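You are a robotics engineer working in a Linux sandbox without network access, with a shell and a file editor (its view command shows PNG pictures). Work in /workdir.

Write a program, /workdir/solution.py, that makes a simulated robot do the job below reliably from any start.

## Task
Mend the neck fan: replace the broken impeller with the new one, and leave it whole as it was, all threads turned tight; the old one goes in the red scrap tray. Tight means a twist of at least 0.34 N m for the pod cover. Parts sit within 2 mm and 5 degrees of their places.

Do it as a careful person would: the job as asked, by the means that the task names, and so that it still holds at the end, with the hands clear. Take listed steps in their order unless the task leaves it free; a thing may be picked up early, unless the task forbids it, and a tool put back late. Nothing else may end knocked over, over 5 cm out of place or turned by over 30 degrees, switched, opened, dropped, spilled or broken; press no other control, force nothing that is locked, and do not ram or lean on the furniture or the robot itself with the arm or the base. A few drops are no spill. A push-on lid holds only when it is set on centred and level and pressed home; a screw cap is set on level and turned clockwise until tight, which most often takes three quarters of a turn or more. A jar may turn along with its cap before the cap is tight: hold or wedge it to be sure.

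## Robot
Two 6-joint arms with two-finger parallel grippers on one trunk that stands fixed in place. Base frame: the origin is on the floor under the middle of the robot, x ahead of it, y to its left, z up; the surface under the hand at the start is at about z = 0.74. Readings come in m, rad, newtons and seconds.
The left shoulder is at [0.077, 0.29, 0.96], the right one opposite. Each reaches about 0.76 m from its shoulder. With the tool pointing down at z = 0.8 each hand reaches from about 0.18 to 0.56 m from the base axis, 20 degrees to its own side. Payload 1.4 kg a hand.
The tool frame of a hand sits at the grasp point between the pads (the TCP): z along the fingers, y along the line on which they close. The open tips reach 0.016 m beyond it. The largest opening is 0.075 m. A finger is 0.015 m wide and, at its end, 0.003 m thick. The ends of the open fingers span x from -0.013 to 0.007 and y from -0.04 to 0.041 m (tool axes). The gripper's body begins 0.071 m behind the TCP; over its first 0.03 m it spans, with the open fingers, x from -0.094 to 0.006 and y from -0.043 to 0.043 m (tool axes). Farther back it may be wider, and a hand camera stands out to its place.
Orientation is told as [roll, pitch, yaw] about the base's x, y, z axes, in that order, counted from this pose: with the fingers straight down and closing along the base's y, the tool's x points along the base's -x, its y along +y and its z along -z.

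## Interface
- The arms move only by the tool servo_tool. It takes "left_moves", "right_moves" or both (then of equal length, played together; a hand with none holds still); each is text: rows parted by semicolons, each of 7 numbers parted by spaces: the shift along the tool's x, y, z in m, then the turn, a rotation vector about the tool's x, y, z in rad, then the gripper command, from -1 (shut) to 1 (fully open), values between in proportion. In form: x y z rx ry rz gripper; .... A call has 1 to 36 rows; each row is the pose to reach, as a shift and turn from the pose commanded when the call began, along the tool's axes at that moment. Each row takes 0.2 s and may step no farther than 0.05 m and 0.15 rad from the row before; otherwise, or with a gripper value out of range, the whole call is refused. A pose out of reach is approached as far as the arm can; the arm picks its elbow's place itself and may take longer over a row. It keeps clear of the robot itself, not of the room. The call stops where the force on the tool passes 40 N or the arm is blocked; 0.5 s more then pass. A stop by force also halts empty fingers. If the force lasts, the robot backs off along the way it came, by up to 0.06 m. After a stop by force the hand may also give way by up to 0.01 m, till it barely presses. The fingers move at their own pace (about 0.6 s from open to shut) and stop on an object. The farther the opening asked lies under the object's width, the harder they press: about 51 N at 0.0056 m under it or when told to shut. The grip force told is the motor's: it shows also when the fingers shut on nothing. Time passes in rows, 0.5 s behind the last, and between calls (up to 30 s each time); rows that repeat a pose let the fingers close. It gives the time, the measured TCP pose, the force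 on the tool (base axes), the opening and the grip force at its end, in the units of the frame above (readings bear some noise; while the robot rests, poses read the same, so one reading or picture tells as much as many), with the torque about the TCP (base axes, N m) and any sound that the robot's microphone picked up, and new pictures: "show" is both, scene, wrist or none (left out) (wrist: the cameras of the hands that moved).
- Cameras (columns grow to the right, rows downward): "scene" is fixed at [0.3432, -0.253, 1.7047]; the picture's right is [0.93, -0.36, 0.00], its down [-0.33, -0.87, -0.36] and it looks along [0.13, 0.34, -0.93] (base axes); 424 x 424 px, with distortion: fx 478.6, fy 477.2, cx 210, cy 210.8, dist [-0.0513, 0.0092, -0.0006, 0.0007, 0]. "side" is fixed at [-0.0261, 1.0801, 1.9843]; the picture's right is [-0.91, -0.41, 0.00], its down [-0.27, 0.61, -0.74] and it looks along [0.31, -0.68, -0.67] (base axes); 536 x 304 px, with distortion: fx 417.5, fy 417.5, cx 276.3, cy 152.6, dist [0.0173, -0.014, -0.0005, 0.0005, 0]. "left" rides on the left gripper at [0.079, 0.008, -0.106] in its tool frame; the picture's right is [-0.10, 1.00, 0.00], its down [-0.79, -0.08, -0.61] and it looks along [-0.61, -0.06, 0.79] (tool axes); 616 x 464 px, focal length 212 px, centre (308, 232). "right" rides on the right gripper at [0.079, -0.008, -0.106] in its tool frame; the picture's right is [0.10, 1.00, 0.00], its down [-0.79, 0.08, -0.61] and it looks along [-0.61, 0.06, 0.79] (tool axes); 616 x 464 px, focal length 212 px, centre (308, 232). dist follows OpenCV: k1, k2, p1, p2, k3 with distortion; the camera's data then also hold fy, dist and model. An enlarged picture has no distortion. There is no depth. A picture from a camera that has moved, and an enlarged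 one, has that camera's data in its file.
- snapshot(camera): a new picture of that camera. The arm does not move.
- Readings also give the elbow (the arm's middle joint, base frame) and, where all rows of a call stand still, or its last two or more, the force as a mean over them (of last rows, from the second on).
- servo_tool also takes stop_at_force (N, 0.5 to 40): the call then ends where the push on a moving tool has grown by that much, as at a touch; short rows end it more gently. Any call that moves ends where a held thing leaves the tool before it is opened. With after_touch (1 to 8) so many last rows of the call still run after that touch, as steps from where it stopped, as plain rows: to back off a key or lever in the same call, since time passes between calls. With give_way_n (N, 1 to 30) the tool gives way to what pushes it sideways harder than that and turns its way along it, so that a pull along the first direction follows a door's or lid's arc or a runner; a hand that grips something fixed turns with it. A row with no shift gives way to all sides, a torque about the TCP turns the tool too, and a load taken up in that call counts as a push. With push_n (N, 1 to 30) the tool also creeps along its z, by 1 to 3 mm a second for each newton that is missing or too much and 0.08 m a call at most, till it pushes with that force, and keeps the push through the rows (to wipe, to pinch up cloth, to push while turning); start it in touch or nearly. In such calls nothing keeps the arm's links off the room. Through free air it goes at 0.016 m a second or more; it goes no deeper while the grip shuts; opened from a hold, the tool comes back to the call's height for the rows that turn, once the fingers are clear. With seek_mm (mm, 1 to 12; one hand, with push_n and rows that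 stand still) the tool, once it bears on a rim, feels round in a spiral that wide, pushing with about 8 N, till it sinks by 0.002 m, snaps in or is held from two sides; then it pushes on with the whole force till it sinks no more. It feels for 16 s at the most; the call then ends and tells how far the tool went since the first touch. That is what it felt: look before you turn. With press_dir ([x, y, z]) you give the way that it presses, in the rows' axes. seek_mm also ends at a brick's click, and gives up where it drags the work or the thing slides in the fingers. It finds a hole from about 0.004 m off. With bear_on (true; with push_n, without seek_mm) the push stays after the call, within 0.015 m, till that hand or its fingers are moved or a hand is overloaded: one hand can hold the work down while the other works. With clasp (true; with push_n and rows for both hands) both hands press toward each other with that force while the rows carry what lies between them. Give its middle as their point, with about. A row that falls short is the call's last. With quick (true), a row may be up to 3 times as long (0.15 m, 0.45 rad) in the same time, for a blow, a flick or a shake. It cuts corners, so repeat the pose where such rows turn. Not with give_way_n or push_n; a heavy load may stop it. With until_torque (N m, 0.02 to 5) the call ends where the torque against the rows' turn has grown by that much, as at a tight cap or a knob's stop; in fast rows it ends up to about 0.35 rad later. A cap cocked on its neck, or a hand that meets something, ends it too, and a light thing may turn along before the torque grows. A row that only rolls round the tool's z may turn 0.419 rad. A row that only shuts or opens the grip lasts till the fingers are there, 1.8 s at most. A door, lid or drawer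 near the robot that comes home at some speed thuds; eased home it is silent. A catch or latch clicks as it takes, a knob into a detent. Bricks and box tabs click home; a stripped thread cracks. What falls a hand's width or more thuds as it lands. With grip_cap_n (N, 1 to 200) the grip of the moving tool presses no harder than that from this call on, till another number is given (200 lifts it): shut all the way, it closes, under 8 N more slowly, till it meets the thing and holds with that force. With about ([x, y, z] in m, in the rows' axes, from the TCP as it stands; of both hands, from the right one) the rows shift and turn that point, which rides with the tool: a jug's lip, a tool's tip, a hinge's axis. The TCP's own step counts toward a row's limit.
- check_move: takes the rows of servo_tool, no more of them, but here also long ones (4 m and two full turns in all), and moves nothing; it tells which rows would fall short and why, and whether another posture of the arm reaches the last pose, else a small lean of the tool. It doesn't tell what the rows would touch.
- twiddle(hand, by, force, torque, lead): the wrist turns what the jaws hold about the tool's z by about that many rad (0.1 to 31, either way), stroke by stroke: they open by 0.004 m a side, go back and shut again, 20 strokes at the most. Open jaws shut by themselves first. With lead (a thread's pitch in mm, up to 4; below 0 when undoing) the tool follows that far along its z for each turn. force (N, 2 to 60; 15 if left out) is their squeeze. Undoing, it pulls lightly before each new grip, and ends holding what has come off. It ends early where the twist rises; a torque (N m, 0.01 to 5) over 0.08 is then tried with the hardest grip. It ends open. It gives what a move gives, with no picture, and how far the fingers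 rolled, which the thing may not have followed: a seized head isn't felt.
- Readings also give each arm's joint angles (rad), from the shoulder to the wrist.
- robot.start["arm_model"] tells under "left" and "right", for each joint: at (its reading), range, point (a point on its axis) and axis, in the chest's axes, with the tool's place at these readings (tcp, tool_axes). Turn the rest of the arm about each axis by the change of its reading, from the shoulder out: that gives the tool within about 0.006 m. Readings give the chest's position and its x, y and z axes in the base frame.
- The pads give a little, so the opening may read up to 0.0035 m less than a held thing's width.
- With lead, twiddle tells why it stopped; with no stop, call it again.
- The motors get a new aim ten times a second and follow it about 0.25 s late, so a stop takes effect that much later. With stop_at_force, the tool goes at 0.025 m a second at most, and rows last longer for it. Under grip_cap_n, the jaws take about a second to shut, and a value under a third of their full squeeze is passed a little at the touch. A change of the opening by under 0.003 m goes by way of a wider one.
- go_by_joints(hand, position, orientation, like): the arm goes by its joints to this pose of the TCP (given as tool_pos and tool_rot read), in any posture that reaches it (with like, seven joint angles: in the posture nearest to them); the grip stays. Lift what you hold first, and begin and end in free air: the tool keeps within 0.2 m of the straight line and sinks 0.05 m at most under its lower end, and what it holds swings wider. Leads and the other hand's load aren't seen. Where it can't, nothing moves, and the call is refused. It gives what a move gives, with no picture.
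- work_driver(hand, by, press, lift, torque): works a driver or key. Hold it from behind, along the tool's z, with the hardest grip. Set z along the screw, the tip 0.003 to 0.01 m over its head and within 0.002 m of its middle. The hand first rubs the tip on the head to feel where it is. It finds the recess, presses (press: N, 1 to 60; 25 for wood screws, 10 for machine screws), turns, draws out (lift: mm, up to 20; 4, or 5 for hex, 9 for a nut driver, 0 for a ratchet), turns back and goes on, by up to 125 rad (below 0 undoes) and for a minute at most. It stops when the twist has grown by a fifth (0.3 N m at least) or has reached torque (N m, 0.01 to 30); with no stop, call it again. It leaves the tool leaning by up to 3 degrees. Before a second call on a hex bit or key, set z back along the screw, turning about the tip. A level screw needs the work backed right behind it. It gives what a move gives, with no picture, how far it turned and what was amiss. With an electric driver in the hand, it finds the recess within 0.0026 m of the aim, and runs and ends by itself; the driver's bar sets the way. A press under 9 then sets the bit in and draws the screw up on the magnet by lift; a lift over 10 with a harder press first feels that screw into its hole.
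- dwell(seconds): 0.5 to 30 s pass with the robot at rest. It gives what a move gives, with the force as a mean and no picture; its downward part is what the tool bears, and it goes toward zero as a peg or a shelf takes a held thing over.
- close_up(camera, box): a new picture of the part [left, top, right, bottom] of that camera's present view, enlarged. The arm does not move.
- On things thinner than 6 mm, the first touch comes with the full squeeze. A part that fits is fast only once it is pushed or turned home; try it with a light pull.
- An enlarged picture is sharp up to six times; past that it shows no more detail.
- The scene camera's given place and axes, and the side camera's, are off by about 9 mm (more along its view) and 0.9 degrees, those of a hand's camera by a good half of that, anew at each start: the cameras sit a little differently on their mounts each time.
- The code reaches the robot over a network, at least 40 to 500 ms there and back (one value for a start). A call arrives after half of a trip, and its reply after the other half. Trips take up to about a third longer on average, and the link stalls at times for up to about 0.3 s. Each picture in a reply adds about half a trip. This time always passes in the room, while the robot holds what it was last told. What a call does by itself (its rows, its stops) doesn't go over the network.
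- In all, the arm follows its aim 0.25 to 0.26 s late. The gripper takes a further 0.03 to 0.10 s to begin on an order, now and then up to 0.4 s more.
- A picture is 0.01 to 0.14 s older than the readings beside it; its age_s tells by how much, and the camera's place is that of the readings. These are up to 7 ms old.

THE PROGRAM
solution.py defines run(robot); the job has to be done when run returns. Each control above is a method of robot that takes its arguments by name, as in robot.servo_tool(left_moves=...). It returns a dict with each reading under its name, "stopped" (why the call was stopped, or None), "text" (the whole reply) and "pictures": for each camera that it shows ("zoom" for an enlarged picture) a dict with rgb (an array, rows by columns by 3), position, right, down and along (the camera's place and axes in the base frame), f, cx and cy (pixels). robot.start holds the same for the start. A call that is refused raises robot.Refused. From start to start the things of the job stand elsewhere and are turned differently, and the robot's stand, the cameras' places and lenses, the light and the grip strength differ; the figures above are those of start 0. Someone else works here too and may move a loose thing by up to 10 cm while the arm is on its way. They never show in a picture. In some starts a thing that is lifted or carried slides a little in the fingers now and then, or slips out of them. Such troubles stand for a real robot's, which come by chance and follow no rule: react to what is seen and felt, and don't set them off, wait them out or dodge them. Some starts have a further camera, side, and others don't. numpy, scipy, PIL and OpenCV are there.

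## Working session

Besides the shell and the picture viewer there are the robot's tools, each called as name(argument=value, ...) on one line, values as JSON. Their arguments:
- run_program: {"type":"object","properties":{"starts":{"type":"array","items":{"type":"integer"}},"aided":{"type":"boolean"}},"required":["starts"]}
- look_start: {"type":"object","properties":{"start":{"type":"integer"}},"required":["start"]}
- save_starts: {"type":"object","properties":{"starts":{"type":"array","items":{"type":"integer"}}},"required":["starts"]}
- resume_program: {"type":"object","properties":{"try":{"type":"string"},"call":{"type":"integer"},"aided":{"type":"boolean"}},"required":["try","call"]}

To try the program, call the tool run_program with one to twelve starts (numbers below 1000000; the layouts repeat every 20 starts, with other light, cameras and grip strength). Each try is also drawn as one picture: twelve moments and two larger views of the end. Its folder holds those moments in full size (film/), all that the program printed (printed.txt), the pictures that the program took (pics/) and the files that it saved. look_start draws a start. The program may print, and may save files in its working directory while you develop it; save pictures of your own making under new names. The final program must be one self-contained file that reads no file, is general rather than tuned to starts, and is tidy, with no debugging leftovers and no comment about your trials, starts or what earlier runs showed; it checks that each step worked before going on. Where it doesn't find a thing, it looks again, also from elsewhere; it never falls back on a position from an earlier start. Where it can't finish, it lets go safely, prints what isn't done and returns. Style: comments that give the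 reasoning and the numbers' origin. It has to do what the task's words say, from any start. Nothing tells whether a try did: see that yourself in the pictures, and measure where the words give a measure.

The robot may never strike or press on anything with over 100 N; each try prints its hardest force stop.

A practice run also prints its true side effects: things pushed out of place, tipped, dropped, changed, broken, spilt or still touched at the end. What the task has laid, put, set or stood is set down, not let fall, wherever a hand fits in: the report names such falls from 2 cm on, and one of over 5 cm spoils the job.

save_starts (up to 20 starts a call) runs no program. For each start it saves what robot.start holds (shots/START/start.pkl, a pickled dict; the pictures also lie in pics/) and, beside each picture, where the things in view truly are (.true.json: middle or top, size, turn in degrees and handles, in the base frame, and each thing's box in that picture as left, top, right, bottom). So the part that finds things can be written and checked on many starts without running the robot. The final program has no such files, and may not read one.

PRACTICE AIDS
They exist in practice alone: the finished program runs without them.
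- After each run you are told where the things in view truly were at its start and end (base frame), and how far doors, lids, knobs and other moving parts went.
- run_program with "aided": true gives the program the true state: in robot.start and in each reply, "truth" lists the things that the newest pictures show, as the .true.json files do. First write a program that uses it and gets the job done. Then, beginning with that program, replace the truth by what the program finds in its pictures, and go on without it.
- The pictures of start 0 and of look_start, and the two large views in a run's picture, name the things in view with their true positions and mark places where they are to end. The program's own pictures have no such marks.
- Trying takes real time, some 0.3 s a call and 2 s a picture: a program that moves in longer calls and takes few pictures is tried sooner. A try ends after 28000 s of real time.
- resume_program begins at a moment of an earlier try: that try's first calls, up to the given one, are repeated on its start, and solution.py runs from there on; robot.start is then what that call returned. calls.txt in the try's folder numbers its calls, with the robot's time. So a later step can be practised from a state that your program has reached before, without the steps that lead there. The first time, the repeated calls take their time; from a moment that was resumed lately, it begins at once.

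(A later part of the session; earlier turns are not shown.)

View /workdir/v/a.png

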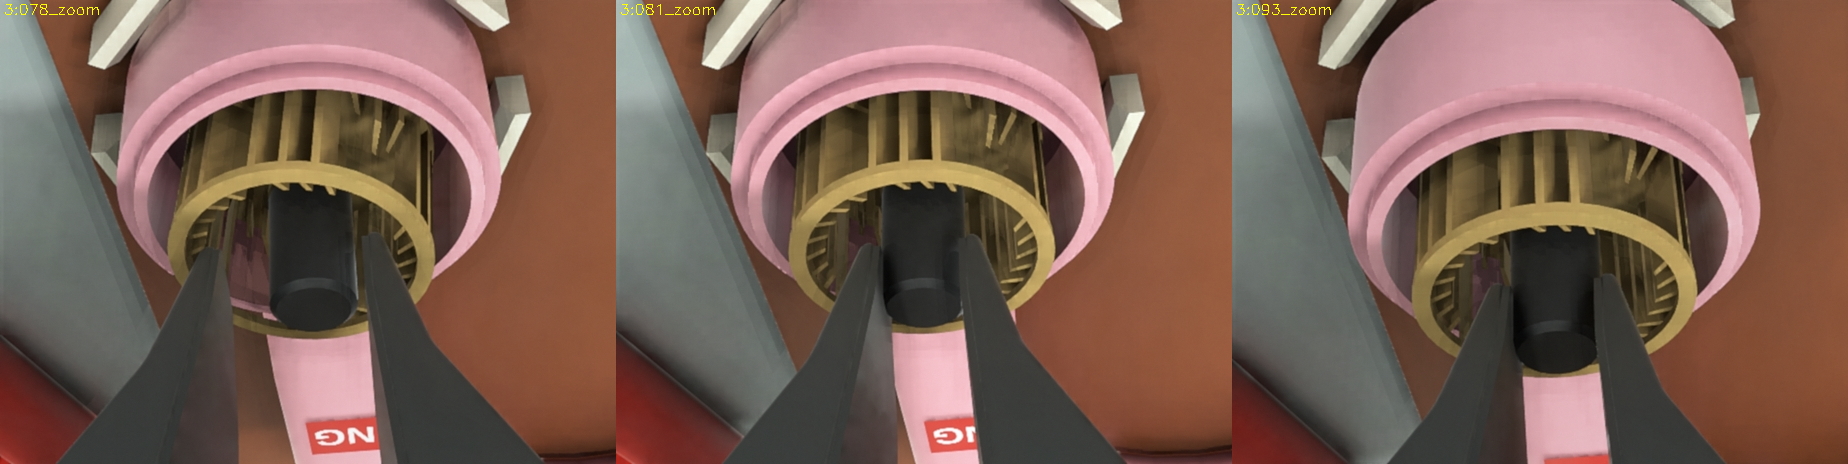

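```bash
cd /workdir; ls; ls src dev runs; cat src/10_math.py src/20_view.py
```

```text
dev
pics
runs
shots
solution.py
src
start0
v
dev:
__pycache__
b1.py
b2.py
b3.py
b4.py
b5.py
ba1.pkl
base.py
dbg.py
e1.py
e2.py
e3.py
e4.py
e5.py
f1.py
f2.py
k2.py
kin.py
mont.py
vis0.py
x0.py
x1.py
x2.py
x3.py

runs:
002_start8
003_start3
004_start3
005_start3
006_start21
006_start27
006_start30
006_start34
006_start36
006_start37
007_start3
008_start3
009_start3
010_start3
011_start3

src:
10_math.py
20_view.py
30_arm.py
40_models.py
import cv2
import numpy as np
from scipy import ndimage
from scipy.spatial.transform import Rotation

MM = 0.001
DEG = np.pi / 180
UP = np.array([0.0, 0.0, 1.0])
FINGERS_DOWN = np.diag([-1.0, 1.0, -1.0])  # the tool's axes at roll = pitch = yaw = 0
inv = np.linalg.inv
norm = np.linalg.norm


# ---------------------------------------------------------------- poses (4 x 4 matrices)

def turn(vector):
    return cv2.Rodrigues(np.asarray(vector, float).reshape(3, 1))[0]


def turn_vector(rotation):
    return Rotation.from_matrix(rotation).as_rotvec()


def pose(rotation=None, place=None):
    result = np.eye(4)
    if rotation is not None:
        result[:3, :3] = rotation
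    if place is not None:
        result[:3, 3] = place
    return result


def shift(x, y, z):
    return pose(place=(x, y, z))


def upright(x, y, z, yaw=0.0):
    return pose(turn((0, 0, yaw)), (x, y, z))


def nudge(step):
    """The pose that six numbers stand for: a rotation vector, then a shift."""
    return pose(turn(step[:3]), step[3:6])


def gap(start, end):
    """The nudge that leads from one pose to another, in the first one's axes."""
    between = inv(start) @ end
    return np.r_[turn_vector(between[:3, :3]), between[:3, 3]]


def apply(matrix, points):
    return np.asarray(points, float) @ matrix[:3, :3].T + matrix[:3, 3]


def tilt_of(matrix):
    return float(np.arccos(np.clip(matrix[2, 2], -1, 1)))


def yaw_of(matrix):
    return float(np.arctan2(matrix[1, 0] - matrix[0, 1], matrix[0, 0] + matrix[1, 1]))


def wrap(angle):
    return (angle + np.pi) % (2 * np.pi) - np.pi


def line(start, end, step=0.03, swing=0.12):
    """Poses along the straight way from start (left out) to end."""
    way = gap(start, end)
    count = int(max(1, np.ceil(norm(way[3:]) / step), np.ceil(norm(way[:3]) / swing)))
    return [start @ nudge(way * k / count) for k in range(1, count + 1)]


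class Trouble(Exception):
    """A step that could not be done."""


# ---------------------------------------------------------------- pictures and outline fitting

class View:
    """A picture with its lens, and with colours measured against the grey bench."""

    def __init__(self, data, white=None):
        self.rgb = np.asarray(data["rgb"], np.float32)
        self.size = np.array(self.rgb.shape[1::-1])
        self.focal = np.array([data["f"], data.get("fy", data["f"])])
        self.centre = np.array([data["cx"], data["cy"]]) - 0.5  # pixel k's middle is at k + 0.5
        self.dist = np.asarray(data.get("dist", np.zeros(5)), float)
        left, _, right = np.linalg.svd(np.c_[data["right"], data["down"], data["along"]])
        self.told = pose(left @ right, data["position"])
        self.white = self.find_white() if white is None else white
        self.even = self.rgb / self.white  # the bench is about (1, 1, 1) here
        logs = np.log(self.even + 0.03)
        self.red = logs[..., 0] - logs[..., 1]
        self.yellow = logs[..., 1] - logs[..., 2]
        self.grey = self.even[..., 1]

    def find_white(self):
        """The commonest pale colour, which is the bench top's."""
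        dots = self.rgb[::3, ::3].reshape(-1, 3) + 1
        dots = dots[(dots.min(1) > 60) & (dots.max(1) < 250) & (dots.max(1) < 1.6 * dots.min(1))]
        if len(dots) < 50:
            return np.full(3, 160, np.float32)
        hue = np.log(dots[:, [0, 2]] / dots[:, [1]])
        counts, first, second = np.histogram2d(*hue.T, bins=50, range=[[-0.5, 0.5]] * 2)
        i, j = np.unravel_index(np.argmax(ndimage.gaussian_filter(counts, 1)), counts.shape)
        return np.median(dots[norm(hue - [first[i] + 0.01, second[j] + 0.01], axis=1) < 0.06], axis=0)

    def pixels(self, points):
        """Where points given in the camera's axes fall in the picture."""
        flat = points[..., :2] / np.maximum(points[..., 2:], 1e-3)
        if self.dist.any():
            k1, k2, p1, p2, k3 = self.dist
            x, y = flat[..., 0], flat[..., 1]
            r2 = np.minimum(x * x + y * y, 1.5)
            radial = 1 + r2 * (k1 + r2 * (k2 + r2 * k3))
            flat = np.stack([x * radial + 2 * p1 * x * y + p2 * (r2 + 2 * x * x),
                             y * radial + 2 * p2 * x * y + p1 * (r2 + 2 * y * y)], -1)
        return flat * self.focal + self.centre

    def holds(self, pixels, margin=4):
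        return ((pixels > margin) & (pixels < self.size - 1 - margin)).all(-1)


def sample(channel, pixels):
    return ndimage.map_coordinates(channel, [pixels[..., 1], pixels[..., 0]], order=1, mode="nearest")


class Curve:
    """Points on an outline of a model, each with the way along it and the way out of it."""

    def __init__(self, points, along, out):
        self.points, self.along, self.out = points, along, out

    def __add__(self, other):
        return Curve(np.r_[self.points, other.points], np.r_[self.along, other.along], np.r_[self.out, other.out])

    def __getitem__(self, keep):
        return Curve(self.points[keep], self.along[keep], self.out[keep])

    def project(self, view, to_camera):
        """Pixels of the points, and the outward normals in the picture."""
        at = view.pixels(apply(to_camera, self.points))
        along = view.pixels(apply(to_camera, self.points + 1e-4 * self.along)) - at
        out = view.pixels(apply(to_camera, self.points + 1e-4 * self.out)) - at
        normals = np.c_[along[:, 1], -along[:, 0]]
        normals *= (np.sign((normals * out).sum(1)) / (norm(normals, axis=1) + 1e-12))[:, None]
        return at, normals


def ring(radius, height, count, x=0.0, y=0.0):
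    angles = np.arange(count) * 2 * np.pi / count
    out = np.c_[np.cos(angles), np.sin(angles), 0 * angles]
    return Curve(radius * out + [x, y, height], np.cross(UP, out), out)


def stroke(start, end, out, count, spare=0.1):
    start, end = np.array(start, float), np.array(end, float)
    points = start + np.linspace(spare, 1 - spare, count)[:, None] * (end - start)
    return Curve(points, np.tile((end - start) / norm(end - start), (count, 1)), np.tile(np.array(out, float), (count, 1)))


class Edges:
    """For each point of a curve, the strongest step of a channel within reach (pixels) of it.

    sign is 1 where the channel grows outward, -1 where it falls, and 0 where it may do either."""

    def __init__(self, view, to_camera, curve, channel, sign, reach, blur=0.7):
        at, self.normals = curve.project(view, to_camera)
        self.view, self.points = view, curve.points
        steps = np.arange(-reach - 1.5, reach + 1.51, 0.25)
        profile = sample(channel, at[:, None] + steps[None, :, None] * self.normals[:, None])
        slope = 4 * ndimage.gaussian_filter1d(profile, 4 * blur, axis=1, order=1, mode="nearest")
        slope = slope * sign if sign else np.abs(slope)
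        best = 6 + np.argmax(slope[:, 6:-6], axis=1)
        before, peak, after = (slope[np.arange(len(best)), best + k] for k in (-1, 0, 1))
        fine = np.clip((before - after) / (2 * (before - 2 * peak + after) - 1e-9), -1, 1)
        self.found = at + (steps[best] + 0.25 * fine)[:, None] * self.normals
        seen = (apply(to_camera, self.points)[:, 2] > 0.02) & view.holds(self.found) & view.holds(at)
        self.strength = np.where(seen & (peak >= before) & (peak >= after), peak, 0)

    def beside(self, channel, distance):
        """The channel so many pixels outside (below 0: inside) of each edge."""
        return sample(channel, self.found + distance * self.normals)

    def keep(self, good):
        self.points, self.found, self.normals = self.points[good], self.found[good], self.normals[good]
        self.strength = self.strength[good]
        return self

    def misses(self, to_camera):
        return ((self.view.pixels(apply(to_camera, self.points)) - self.found) * self.normals).sum(1)


class Fit:
    """Moves a model until its outlines lie on the edges of a picture.

    place(x) is the model's pose in the camera for the unknowns x, which start at 0 and have the
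    covariance given; find(pose, reach) gives lists of Edges. The reach shrinks step by step."""

    NOISE = 0.5  # pixels; single edges scatter by 0.15, but neighbours err alike

    def __init__(self, place, covariance, find, reaches, start=None):
        prior = inv(covariance)
        x = np.zeros(len(prior)) if start is None else np.array(start, float)
        for reach in reaches:
            self.edges = find(place(x), reach)
            for _ in range(3):
                miss = self.misses(place(x))
                slope = np.array([(self.misses(place(x + d)) - miss) / 1e-6 for d in 1e-6 * np.eye(len(x))]).T
                weight = 1 / (1 + (miss / max(0.35, reach / 4)) ** 2) / max(self.NOISE, reach / 6) ** 2
                self.information = slope.T @ (slope * weight[:, None])
                x -= np.linalg.solve(self.information + prior, slope.T @ (weight * miss) + prior @ x)
        self.x, self.pose = x, place(x)
        self.covariance = inv(self.information + prior)
        self.hits = [int((np.abs(edges.misses(self.pose)) < 0.7).sum()) for edges in self.edges]

    def misses(self, to_camera):
        return np.concatenate([edges.misses(to_camera) for edges in self.edges])


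def spread(*sigmas):
    return np.diag(np.square(sigmas))
```

```bash
cd /workdir; cat src/30_arm.py src/40_models.py
```

```text
# ---------------------------------------------------------------- the arms

JOINTS = [0, 1, 3, 4, 5, 6]  # the third of the seven readings is a joint that never moves
OPENING = 0.075
PLAY = 0.12 * DEG  # a joint's play: the tool lies about 1 mm off, by the way that it last moved


class Arm:
    """One arm, moved in true poses.

    The readings are off by degrees. Nearly all of that is a fixed offset in each joint, so the true
    tool pose is taken as  shift(base) . chain(readings + offsets) . nudge(tool),  and these fifteen
    numbers are fitted to every pose at which the hand's camera has seen the fan's board."""

    PRIOR = np.r_[np.array([2, 1.5, 1.5, 2.5, 2.5, 3.5]) * DEG, 0.02, 0.02, 0.003, [0.4 * DEG] * 3, [0.8 * MM] * 3]

    def __init__(self, robot, side):
        self.robot, self.side = robot, side
        model = robot.start["arm_model"][side]
        self.zero = np.array(model["at"])[JOINTS]
        self.limits = np.array(model["range"])[JOINTS]
        self.pivots = np.array(model["point"])[JOINTS]
        self.axes = np.array(model["axis"])[JOINTS]
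        self.axes /= norm(self.axes, axis=1)[:, None]
        self.chest = pose(np.array(robot.start["chest axes"]).T, robot.start["chest position"])
        left, _, right = np.linalg.svd(np.array(model["tool_axes"]).T)
        self.home = pose(left @ right, model["tcp"])
        self.foot = apply(self.chest, self.pivots[0])[:2]
        self.errors = np.zeros(15)
        self.doubt = np.diag(self.PRIOR ** 2)
        self.sightings = []
        self.take(robot.start)
        self.command = self.read
        self.aim = self.joints + self.errors[:6]
        self.trim = np.zeros(6)
        self.grip = 1.0
        self.mount = inv(self.read) @ View(robot.start["pictures"][side]).told
        self.white = None

    def take(self, reply):
        self.reply = reply
        rotation = Rotation.from_euler("xyz", reply[self.side + "_tool_rot"]).as_matrix() @ FINGERS_DOWN
        self.read = pose(rotation, reply[self.side + "_tool_pos"])
        # The pose is told more finely than the joint angles are, so the angles are solved from it.
        self.joints = self.solve(self.read, np.array(reply[self.side + "_joint angles"])[JOINTS])[0]
        self.width = reply[self.side + "_grip_width"]
        self.force = np.array(reply.get(self.side + "_mean force", reply[self.side + "_contact_force"]))
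        self.moment = np.array(reply[self.side + "_moment"])
        self.stopped = reply.get("stopped")

    def chain(self, joints):
        """The tool's pose, and how each joint nudges it (6 x 6, in the tool's axes)."""
        link, axes, pivots = self.chest, [], []
        for axis, pivot, angle in zip(self.axes, self.pivots, joints - self.zero):
            axes.append(link[:3, :3] @ axis)
            pivots.append(apply(link, pivot))
            rotation = turn(axis * angle)
            link = link @ pose(rotation, pivot - rotation @ pivot)
        tool = link @ self.home
        axes = np.array(axes)
        levers = np.cross(axes, tool[:3, 3] - np.array(pivots))
        return tool, np.c_[axes @ tool[:3, :3], levers @ tool[:3, :3]].T

    def solve(self, goal, seed):
        """Joint angles for a tool pose, and whether they reach it."""
        joints, scale = np.array(seed, float), np.array([0.2, 0.2, 0.2, 1, 1, 1])
        for _ in range(25):
            tool, slope = self.chain(joints)
            miss, slope = gap(tool, goal) * scale, slope * scale[:, None]
            if norm(miss) < 1e-5:
                return joints, True
            step = np.linalg.solve(slope.T @ slope + 1e-6 * np.eye(6), slope.T @ miss)
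            joints = np.clip(joints + step * min(1, 0.5 / np.abs(step).max()), *self.limits.T)
        return joints, False

    def true_pose(self, joints, errors=None):
        """The true tool pose at these readings, and its slope with the fifteen errors."""
        errors = self.errors if errors is None else errors
        tool, slope = self.chain(joints + errors[:6])
        by_base = np.r_[np.zeros((3, 3)), tool[:3, :3].T]
        return shift(*errors[6:9]) @ tool @ nudge(errors[9:]), np.c_[slope, by_base, np.eye(6)]

    def readings_for(self, goal, seed):
        joints, reached = self.solve(shift(*-self.errors[6:9]) @ goal @ inv(nudge(self.errors[9:])), seed + self.errors[:6])
        return joints - self.errors[:6], reached

    @property
    def tool(self):
        return self.true_pose(self.joints)[0]

    @staticmethod
    def scatter(slope):
        """Covariance of the tool's pose that the fifteen errors do not explain."""
        return PLAY ** 2 * slope[:, :6] @ slope[:, :6].T + spread(*[0.1 * DEG] * 3, *[0.3 * MM] * 3)

    def expect(self):
        tool, slope = self.true_pose(self.joints)
        return tool, slope @ self.doubt @ slope.T + self.scatter(slope)

    def learn(self, tool, information):
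        """Fits the errors anew, with this sighting of the tool's true pose among the last forty."""
        self.sightings = self.sightings[-39:] + [(self.joints, tool, inv(information + 1e-3 * np.eye(6)))]
        for _ in range(3):
            total = np.diag(self.PRIOR ** -2.0)
            pull = -total @ self.errors
            for joints, seen, covariance in self.sightings:
                tool, slope = self.true_pose(joints)
                miss, weight = gap(tool, seen), inv(covariance + self.scatter(slope))
                if len(self.sightings) > 3:
                    weight = weight / (1 + miss @ weight @ miss / 40)
                total, pull = total + slope.T @ weight @ slope, pull + slope.T @ weight @ miss
            self.doubt = inv(total)
            self.errors = self.errors + self.doubt @ pull

    def heading(self, place):
        """The yaw at which the fingers point straight away from the arm's foot."""
        return float(np.arctan2(place[1] - self.foot[1], place[0] - self.foot[0]))

    def follow(self, way, grip=None, rest=1, **options):
        """Goes through true tool poses, one row each; self.trim is added to the joints' aims."""
        self.grip = self.grip if grip is None else grip
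        commands, seed = [], self.joints
        for goal in way:
            seed, reached = self.readings_for(goal, seed)
            if not reached:
                raise Trouble("a pose is out of the %s arm's reach" % self.side)
            commands.append(self.chain(seed + self.trim)[0])
        return self.play(commands, rest, **options)

    def play(self, commands, rest=1, **options):
        rows, last = [], self.command
        for command in commands:
            rows += line(last, command, 0.045, 0.14)
            last = command
        rows += [last] * rest
        while rows:
            batch, rows = rows[:36], rows[36:]
            text = "; ".join(" ".join("%.6f" % value for value in (*step[3:], *step[:3], self.grip))
                             for step in (gap(self.command, row) for row in batch))
            extra = {key: value for key, value in options.items() if key != "show" or not rows}
            self.take(self.robot.servo_tool(**{self.side + "_moves": text}, **extra))
            self.command = batch[-1]
            if self.stopped:
                self.command = self.read
                break
        return self.reply


# ---------------------------------------------------------------- what things look like

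BENCH = 0.740
BOARD_TOP = 0.746
# The fan's axes: origin midway between the pods, on the floor; x toward the neck band's bow.
BOARD_X = (-0.0396, 0.1741)
BOARD_Y = 0.1017
POD_Y = 0.062
SCREW_INSET, SCREW_RADIUS = 0.00574, 0.0031
GRILLE_RADIUS = 0.0227
COVER_TOP = 0.792


def finger_outline(opening):
    """Both fingers' outline as the hand's camera sees it: outer edge, end, and the pad's far edge."""
    curves = []
    for side in (1, -1):
        for start, end, out, count in (((7, 3.0, 15), (7, 7.5, -11.1), (0, 1, 0), 14),
                                       ((7, 0.6, 16.1), (7, 2.4, 16.1), (0, 0, 1), 4),
                                       ((6, 0, 16), (-5.1, 0, 16), (0, -1, 0), 8),
                                       ((-5.1, 0, 16), (-27.2, 0.4, -10), (0, -1, 0), 12)):
            start, end = ((np.array(point) * MM + [0, opening / 2, 0]) * [1, side, 1] for point in (start, end))
            curves.append(stroke(start, end, np.multiply(out, [1, side, 1]), count, 0.12))
    return sum(curves[1:], curves[0])


def fit_mount(view, mount, opening):
    """The camera's true seat on the hand, from where the fingers stand in its picture."""
    outline = finger_outline(opening)
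    light = view.even.max(2)
    shade = np.log(light + 0.06)

    def find(to_camera, reach):
        edges = Edges(view, to_camera, outline, shade if reach > 5 else light, 1, reach, 1.0)
        return [edges.keep((edges.strength > 0.04) & (edges.beside(light, -3) < 0.6))]

    return Fit(lambda x: nudge(x) @ inv(mount), spread(*[0.25 * DEG] * 3, *[6 * MM] * 3), find, (45, 30, 15, 8, 4, 2))


def grille_edges(view, to_camera, curve, reach):
    """The outer ends of a cover's slots: dark inside, the pale rim outside."""
    edges = Edges(view, to_camera, curve, view.grey, 1, reach)
    seen = edges.strength[edges.strength > 0]
    least = max(0.05, np.percentile(seen, 55)) if len(seen) else 1
    return edges.keep((edges.strength >= least) & (edges.beside(view.grey, 2.5) > 0.45))


def board_finder(view, covers):
    """Finds the board's four edges, its corner screws, and the grilles at the given y."""
    corners = np.array([(BOARD_X[0], -BOARD_Y), (BOARD_X[0], BOARD_Y), (BOARD_X[1], BOARD_Y), (BOARD_X[1], -BOARD_Y)])
    outward = np.array([(-1, 0), (0, 1), (1, 0), (0, -1)], float)
    brown = ((view.red > 0.25) & (view.red < 1.1) & (view.yellow > 0.03)).astype(np.float32)
    bench = ((np.abs(view.red) < 0.17) & (view.grey > 0.35)).astype(np.float32)
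    screws = [ring(SCREW_RADIUS, BOARD_TOP + 0.7 * MM, 12, *(corners[k] - SCREW_INSET * (outward[k] + outward[k - 1])))
              for k in range(4)]
    screws = sum(screws[1:], screws[0])

    def find(to_camera, reach):
        eye, sides = inv(to_camera)[:2, 3], []
        for k in range(4):
            # Where the board's flank shows, its lower edge makes the outline.
            z = BENCH if (eye - corners[k]) @ outward[k] > 0 else BOARD_TOP
            sides.append(stroke((*corners[k], z), (*corners[(k + 1) % 4], z), (*outward[k], 0), 50, 0.03))
        result = []
        for side in sides:
            if reach > 4:
                edges = Edges(view, to_camera, side, bench - brown, 1, reach, 1.5)
            else:
                edges = Edges(view, to_camera, side, view.grey, 1, reach)
            result.append(edges.keep((edges.strength > (0.25 if reach > 4 else 0.035))
                                     & (edges.beside(brown, -4) > 0.5) & (edges.beside(bench, 3) > 0.5)))
        if reach < 4:
            edges = Edges(view, to_camera, screws, view.grey, -1, 1.5, 0.5)
            result.append(edges.keep((edges.strength > 0.05) & (edges.beside(brown, 2) > 0.5)))
            result += [grille_edges(view, to_camera, ring(GRILLE_RADIUS, COVER_TOP, 80, 0, y), reach) for y in covers]
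        return result

    return find
```

```bash
cd /workdir; cat dev/dbg.py dev/x0.py; echo ------; cat dev/x1.py; echo -----; cat dev/x2.py; echo -----; cat dev/x3.py
```

```text
# ---- development only
import pickle, os
np.set_printoptions(precision=2, suppress=True, linewidth=200)
def truth(r, name):
    for t in r.get('truth', []):
        if t['name'] == name and 'centre' in t: return t
def tt(r, *names):
    return ' '.join(f"{n.split()[-1]}:{np.round(np.array(t['centre'])*1e3).astype(int)} y{t['yaw']:.0f} t{t['tilt']}" for n in names for t in [truth(r, n)] if t)
def draw(name, view, fits, scale=1):
    im = cv2.resize(view.rgb[..., ::-1].astype(np.uint8), None, fx=scale, fy=scale)
    for f in fits:
        for e in f.edges:
            for q, m in zip(e.found, e.misses(f.pose)):
                cv2.circle(im, tuple(np.round(((q + .5) * scale - .5)*8).astype(int)), 8, (0, 255, 0) if abs(m) < .7 else (0, 0, 255), -1, shift=3)
    cv2.imwrite(name, im)
LOG = []
def keep(tag, **k):
    LOG.append(dict(tag=tag, **k)); pickle.dump(LOG, open('log.pkl', 'wb'))
class Counter:
    def __init__(s, robot): s.r = robot; s.n = 0; s.start = robot.start; s.Refused = robot.Refused
    def __getattr__(s, k):
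        def f(**kw):
            s.n += 1; return getattr(s.r, k)(**kw)
        return f
def save(name, robot, arms, **st):
    pickle.dump(dict(n=robot.n, arms=[{k: v for k, v in a.__dict__.items() if k not in ('robot', 'view')} for a in arms], **st), open(name + '.pkl', 'wb')); print('CHECKPOINT', name, 'call', robot.n)
def load(path, robot):
    st = pickle.load(open(path, 'rb')); robot.n = st['n']; arms = []
    for d in st['arms']:
        a = Arm.__new__(Arm); a.__dict__.update(d); a.robot = robot; arms.append(a)
    return arms, st

LEAN = 20 * DEG
def grip_frame(lean=LEAN):
    # tool pose relative to an upright frame at the middle of the fingers' ends
    return pose(turn((0, -lean, 0)) @ FINGERS_DOWN) @ shift(-0.0005, 0, -0.016)
def G(x, y, z, yaw, lean=LEAN): return upright(x, y, z, yaw) @ grip_frame(lean)
def g_of(w): return 2 * w / OPENING - 1
def sight(a, fan, covers, view=None, reaches=(8, 5, 3, 2), name=None):
    if view is None:
        r = a.robot.snapshot(camera=a.side); a.truth = r; view = View(r['pictures'][a.side])
    tool, cov = a.expect()
    f = Fit(lambda x: inv(tool @ nudge(x) @ a.mount) @ fan, cov * 2, board_finder(view, covers), reaches)
    seen = tool @ nudge(f.x); a.learn(seen, f.information); a.white = view.white; a.view = view
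    if name: draw(name, view, [f])
    if name: print('  sight', f.hits, 'x', f.x[:3] / DEG, f.x[3:] / MM, 'sd', np.sqrt(np.diag(f.covariance))[3:] / MM)
    return seen
def zoom(a, point_cam, radius):
    uv = a.view.pixels(np.array(point_cam)); h = max(39, 212 * radius / point_cam[2]); w = h * 616 / 464
    uv = np.clip(uv, [w, h], [616 - w, 464 - h])
    r = a.robot.close_up(camera=a.side, box=[float(uv[0] - w), float(uv[1] - h), float(uv[0] + w), float(uv[1] + h)])
    keep('zoom', pic=r['pictures']['zoom'], seen=getattr(a, 'seen', None), mount=a.mount, white=a.white, width=a.width, truth=r.get('truth'))
    return View(r['pictures']['zoom'], a.white)
def st(a, tag=''):
    t = a.tool @ inv(grip_frame())
    print(tag, 't', a.reply['t'], 'tip', t[:3, 3] / MM, 'yaw %.1f tilt %.1f' % (yaw_of(t) / DEG, tilt_of(t) / DEG), 'F', a.force, 'M', a.moment, 'w', a.width, a.reply[a.side + '_grasp_force'], a.stopped or '', [l for l in a.reply['text'].split('\n') if not l.startswith(('left_', 'right_', 'chest', 't:', 'left joints', 'right joints', 'truth'))])
def go(a, T, step=0.03, **k): return a.follow(line(a.tool, T, step), **k)
def servo(a, goal, fan, covers, n=3, tol=0.6):
    for i in range(n):
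        go(a, goal); a.seen = seen = sight(a, fan, covers)
        e = gap(seen, goal); print('  se', e[:3] / DEG, (seen[:3, 3] - goal[:3, 3]) / MM)
        if norm(e[3:]) < tol * MM: break
        # joint-space trim
        now = a.solve(a.command, a.joints)[0]
        a.trim = now - a.readings_for(seen, a.joints)[0]
    return seen
------
def run(robot):
    robot = Counter(robot)
    c = np.array(truth(robot.start, 'pod cover')['centre'])
    a = Arm(robot, 'left'); b = Arm(robot, 'right')
    fan = upright(c[0], c[1] + POD_Y, 0)
    go(b, G(0.25, -0.35, 0.95, 0))
    h = a.heading(c)
    go(a, G(c[0] - 0.06, c[1] + 0.03, 0.92, 0, 0.1))
    a.view = View(robot.snapshot(camera='left')['pictures']['left']); a.white = a.view.white
    z = zoom(a, apply(inv(a.mount), [0, 0, 0]), 0.048)
    f = fit_mount(z, a.mount, a.width); print(f.hits, f.x); a.mount = inv(f.pose); draw('mount.png', z, [f])
    f = fit_mount(a.view, a.mount, a.width); print('base', f.hits, f.x * 1e3)
    covers = (-POD_Y, POD_Y)
    sight(a, fan, covers, reaches=(35, 25, 15, 8, 5, 3, 2), name='s0.png')
    for dy in (40, -40, 0):
        go(a, G(c[0], c[1], 0.83, h + dy * DEG)); sight(a, fan, covers, reaches=(15, 8, 5, 3, 2), name=f's{dy}.png')
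    print(a.errors[:6] / DEG, a.errors[6:9] / MM, a.errors[9:12] / DEG, a.errors[12:] / MM)
    servo(a, G(c[0], c[1], 0.80, h - 40 * DEG), fan, covers)
    servo(a, G(c[0], c[1], 0.774, h - 40 * DEG), fan, covers); st(a)
    zoom(a, apply(inv(a.seen @ a.mount), c), 0.045)
    save('c1', robot, [a, b], fan=fan, c=c, h=h)
    a.follow([], grip=-1, rest=6, grip_cap_n=25, show='wrist'); st(a, 'closed'); print(tt(a.reply, 'pod cover', 'neck fan body'))
    for k in range(1, 9):
        a.follow([G(c[0], c[1], 0.774, h + (-40 + 10 * (k - 1 + j / 2)) * DEG) for j in (1, 2)], show='wrist'); st(a); print(tt(a.reply, 'pod cover', 'neck fan body'))
    a.seen = sight(a, fan, covers[1:]); zoom(a, apply(inv(a.seen @ a.mount), c), 0.045)
    save('c2', robot, [a, b], fan=fan, c=c, h=h)
-----
def run(robot):
    robot = Counter(robot)
    (a, b), S = load('/workdir/runs/009_start3/c2.pkl', robot); fan, c, h = S['fan'], S['c'], S['h']
    a.trim *= 0
    c = c + [0.001, 0, 0]
    for s in range(6):
        a.follow([], grip=1, rest=2)
        go(a, G(c[0], c[1], 0.775, h - 40 * DEG))
        a.follow([], grip=-1, rest=4, grip_cap_n=25)
        a.follow([G(c[0], c[1], 0.775 + 0.0007 * j / 12, h + (-40 + 80 * j / 12) * DEG) for j in range(1, 13)], show='wrist'); st(a); print(tt(a.reply, 'pod cover', 'neck fan body'))
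        go(a, G(c[0], c[1], 0.783, h + 40 * DEG), show='wrist', step=0.002); st(a, 'lift'); print(tt(a.reply, 'pod cover', 'neck fan body'))
        if truth(a.reply, 'pod cover')['centre'][2] > 0.785 and truth(a.reply, 'neck fan body')['centre'][2] < 0.770: break
        go(a, G(c[0], c[1], 0.774, h + 40 * DEG), step=0.002)
    go(a, G(c[0], c[1], 0.81, h + 30 * DEG), step=0.005)
    a.seen = sight(a, fan, (POD_Y,)); zoom(a, apply(inv(a.seen @ a.mount), c + [0, 0, .015]), 0.05); st(a); print(tt(a.truth, 'pod cover', 'neck fan body'))
    P = (c[0] - 0.1, c[1] + 0.1)
    go(a, G(*P, 0.81, h)); go(a, G(*P, 0.76, h)); go(a, G(*P, 0.738, h), step=0.002, stop_at_force=6); st(a, 'down')
    a.follow([], grip=1, rest=3); go(a, G(*P, 0.81, h), show='wrist'); print(tt(a.reply, 'pod cover', 'neck fan body'))
    for lean in (20, 0, -15):
        go(a, G(c[0], c[1], 0.815, 0, lean * DEG)); a.seen = sight(a, fan, (POD_Y,)); zoom(a, apply(inv(a.seen @ a.mount), c - [0, 0, .01]), 0.036)
    print(tt(a.truth, 'retaining knob', 'neck fan body'))
    save('c3', robot, [a, b], fan=fan, c=c, h=h)
-----
def resync(a):
    a.take(a.robot.start); a.command = a.read; a.trim *= 0
def run(robot):
    robot = Counter(robot)
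    (a, b), S = load('/workdir/runs/009_start3/c2.pkl', robot); fan, c, h = S['fan'], S['c'], S['h']
    robot.n = 54; resync(a); a.grip = 1
    c = c + [0.002, 0, 0]
    N = ('retaining knob', 'broken impeller', 'neck fan body')
    def look(z=0.775, r=0.036):
        a.seen = sight(a, fan, (POD_Y,)); zoom(a, apply(inv(a.seen @ a.mount), [c[0], c[1], z]), r); print(tt(a.truth, *N))
    y = 0
    a.grip = g_of(0.021)
    servo(a, G(c[0], c[1], 0.795, y), fan, (POD_Y,), n=2)
    servo(a, G(c[0], c[1], 0.780, y), fan, (POD_Y,), n=2); st(a); look()
    a.follow([], grip=-1, rest=5, grip_cap_n=40); st(a, 'closed'); look()
    for k in range(1, 9):
        a.follow([G(c[0], c[1], 0.780 + 0.003 * k, y)], show='wrist'); st(a); print(tt(a.reply, *N))
    look()
    save('c4', robot, [a, b], fan=fan, c=c, h=h)
```

```bash
cd /workdir; cat runs/011_start3/printed.txt; ls runs/011_start3 runs/011_start3/pics runs/010_start3/pics; cat dev/mont.py
```

```text
  se [-0.37 -0.93 -0.23] [-3.11  0.36 -2.62]
  se [ 0.13  0.08 -0.01] [ 0.1  -0.91 -0.62]
  se [-0.13  0.31  0.03] [ 0.27 -0.99  3.88]
  se [-0.53  0.25 -0.03] [ 0.3  -2.19  3.14]
 t 67.7 tip [457.86 121.87 781.75] yaw -0.0 tilt 0.4 F [-6.6  2.4  8.8] M [-0.1  -0.04 -0.01] w 0.0205 0.0  ['heard: pop']
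knob:[457 123 779] y-89 t0 impeller:[457 122 769] y-88 t5 body:[522 186 769] y-89 t0
closed t 70.5 tip [458.62 123.25 781.45] yaw -0.0 tilt 0.3 F [-0.77  0.12  8.05] M [-0.02  0.01 -0.03] w 0.0116 35.1  ['heard: snap']
knob:[457 122 778] y-93 t3 impeller:[457 122 768] y-88 t1 body:[522 186 769] y-89 t0
 t 72.0 tip [458.61 123.58 781.52] yaw 0.0 tilt 0.5 F [ 1.7 -1.9  8.5] M [-0.01  0.01 -0.06] w 0.0116 35.1  []
knob:[457 122 778] y-93 t3 impeller:[457 122 768] y-88 t1 body:[522 186 769] y-89 t0
 t 73.1 tip [458.64 123.7  782.13] yaw 0.1 tilt 0.6 F [ 3.1 -2.5  3.2] M [ 0.01 -0.02 -0.07] w 0.0116 35.0  []
knob:[457 122 778] y-93 t3 impeller:[457 122 768] y-88 t1 body:[522 186 769] y-89 t0
 t 74.2 tip [458.73 123.81 782.92] yaw 0.2 tilt 0.6 F [ 0.6  0.4 -2.2] M [-0.08 -0.09 -0.03] w 0.0116 35.0  []
knob:[457 123 778] y-93 t3 impeller:[457 122 768] y-88 t1 body:[522 186 769] y-89 t0
 t 75.3 tip [458.18 124.1  785.39] yaw 0.1 tilt 0.3 F [ 1.1 -0.3 -3.8] M [-0.09 -0.1  -0.05] w 0.0116 35.3  []
knob:[457 123 780] y-93 t3 impeller:[456 123 770] y-88 t1 body:[522 186 770] y-89 t1
 t 76.4 tip [457.67 124.23 787.78] yaw 0.3 tilt 0.3 F [ 1.  -1.  -4.5] M [-0.12 -0.06 -0.04] w 0.0116 35.4  []
knob:[456 123 782] y-93 t3 impeller:[456 123 773] y-89 t2 body:[522 186 771] y-90 t2
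 t 77.5 tip [456.97 124.84 790.93] yaw 0.2 tilt 0.1 F [-3.6  1.2 -3.6] M [-0.13 -0.06  0.05] w 0.0116 35.3  []
knob:[455 124 786] y-93 t3 impeller:[455 124 776] y-89 t3 body:[521 186 774] y-90 t3
 t 78.6 tip [456.2  125.09 793.68] yaw 0.2 tilt 0.5 F [-1.2 -0.1 -4.1] M [-0.12 -0.04  0.  ] w 0.0116 34.7  []
knob:[454 124 788] y-93 t4 impeller:[454 124 778] y-89 t4 body:[521 186 775] y-90 t4
 t 79.7 tip [454.83 126.1  796.05] yaw 0.2 tilt 0.8 F [-0.3 -0.5 -5. ] M [-0.14  0.03  0.03] w 0.0115 34.2  []
knob:[453 125 790] y-93 t4 impeller:[452 125 781] y-90 t5 body:[519 186 776] y-91 t5
knob:[453 125 790] y-93 t4 impeller:[452 125 781] y-90 t5 body:[519 186 776] y-91 t5
CHECKPOINT c4 call 77
runs/010_start3/pics:
042_zoom.json
042_zoom.png
047_left.json
047_left.png
049_left.json
049_left.png
051_left.json
051_left.png
052_zoom.json
052_zoom.png
059_left.json
059_left.png
061_left.json
061_left.png
062_zoom.json
062_zoom.png
065_left.json
065_left.png
066_zoom.json
066_zoom.png

runs/011_start3:
c4.pkl
calls.txt
film
film.png
log.pkl
pics
printed.txt
solution.py

runs/011_start3/pics:
067_zoom.json
067_zoom.png
069_left.json
069_left.png
071_left.json
071_left.png
074_left.json
074_left.png
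076_left.json
076_left.png
077_left.json
077_left.png
078_zoom.json
078_zoom.png
080_left.json
080_left.png
081_zoom.json
081_zoom.png
082_left.json
082_left.png
084_left.json
084_left.png
085_left.json
085_left.png
086_left.json
086_left.png
087_left.json
087_left.png
088_left.json
088_left.png
090_left.json
090_left.png
091_left.json
091_left.png
092_left.json
092_left.png
093_zoom.json
093_zoom.png
import sys,cv2,numpy as np,glob
# usage: mont.py out cols width files...
out,cols,w=sys.argv[1],int(sys.argv[2]),int(sys.argv[3]);t=[]
for f in sys.argv[4:]:
    im=cv2.imread(f);h=int(w*464/616)
    s=min(w/im.shape[1],h/im.shape[0]);im=cv2.resize(im,None,fx=s,fy=s,interpolation=cv2.INTER_AREA if s<1 else cv2.INTER_CUBIC)
    c=np.zeros((h,w,3),np.uint8);c[:min(h,im.shape[0]),:min(w,im.shape[1])]=im[:h,:w]
    p=f.split('/');cv2.putText(c,(p[1].split('start')[-1]+':' if p[0]=='runs' else '')+p[-1][:-4],(3,14),0,0.5,(0,255,255),1);t.append(c)
while len(t)%cols:t.append(np.zeros_like(t[0]))
cv2.imwrite(out,np.vstack([np.hstack(t[k:k+cols]) for k in range(0,len(t),cols)]))
```

View /workdir/start0/pics/000_scene.png

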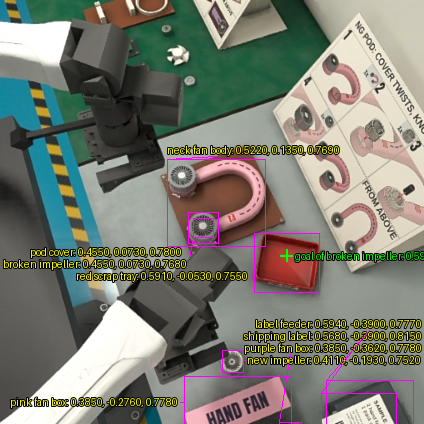

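```bash
cd /workdir; python3 dev/mont.py v/a.png 3 616 runs/010_start3/pics/052_zoom.png runs/010_start3/pics/062_zoom.png runs/010_start3/pics/066_zoom.png runs/011_start3/pics/078_zoom.png runs/011_start3/pics/081_zoom.png runs/011_start3/pics/093_zoom.png
```

```text
(no output)
```

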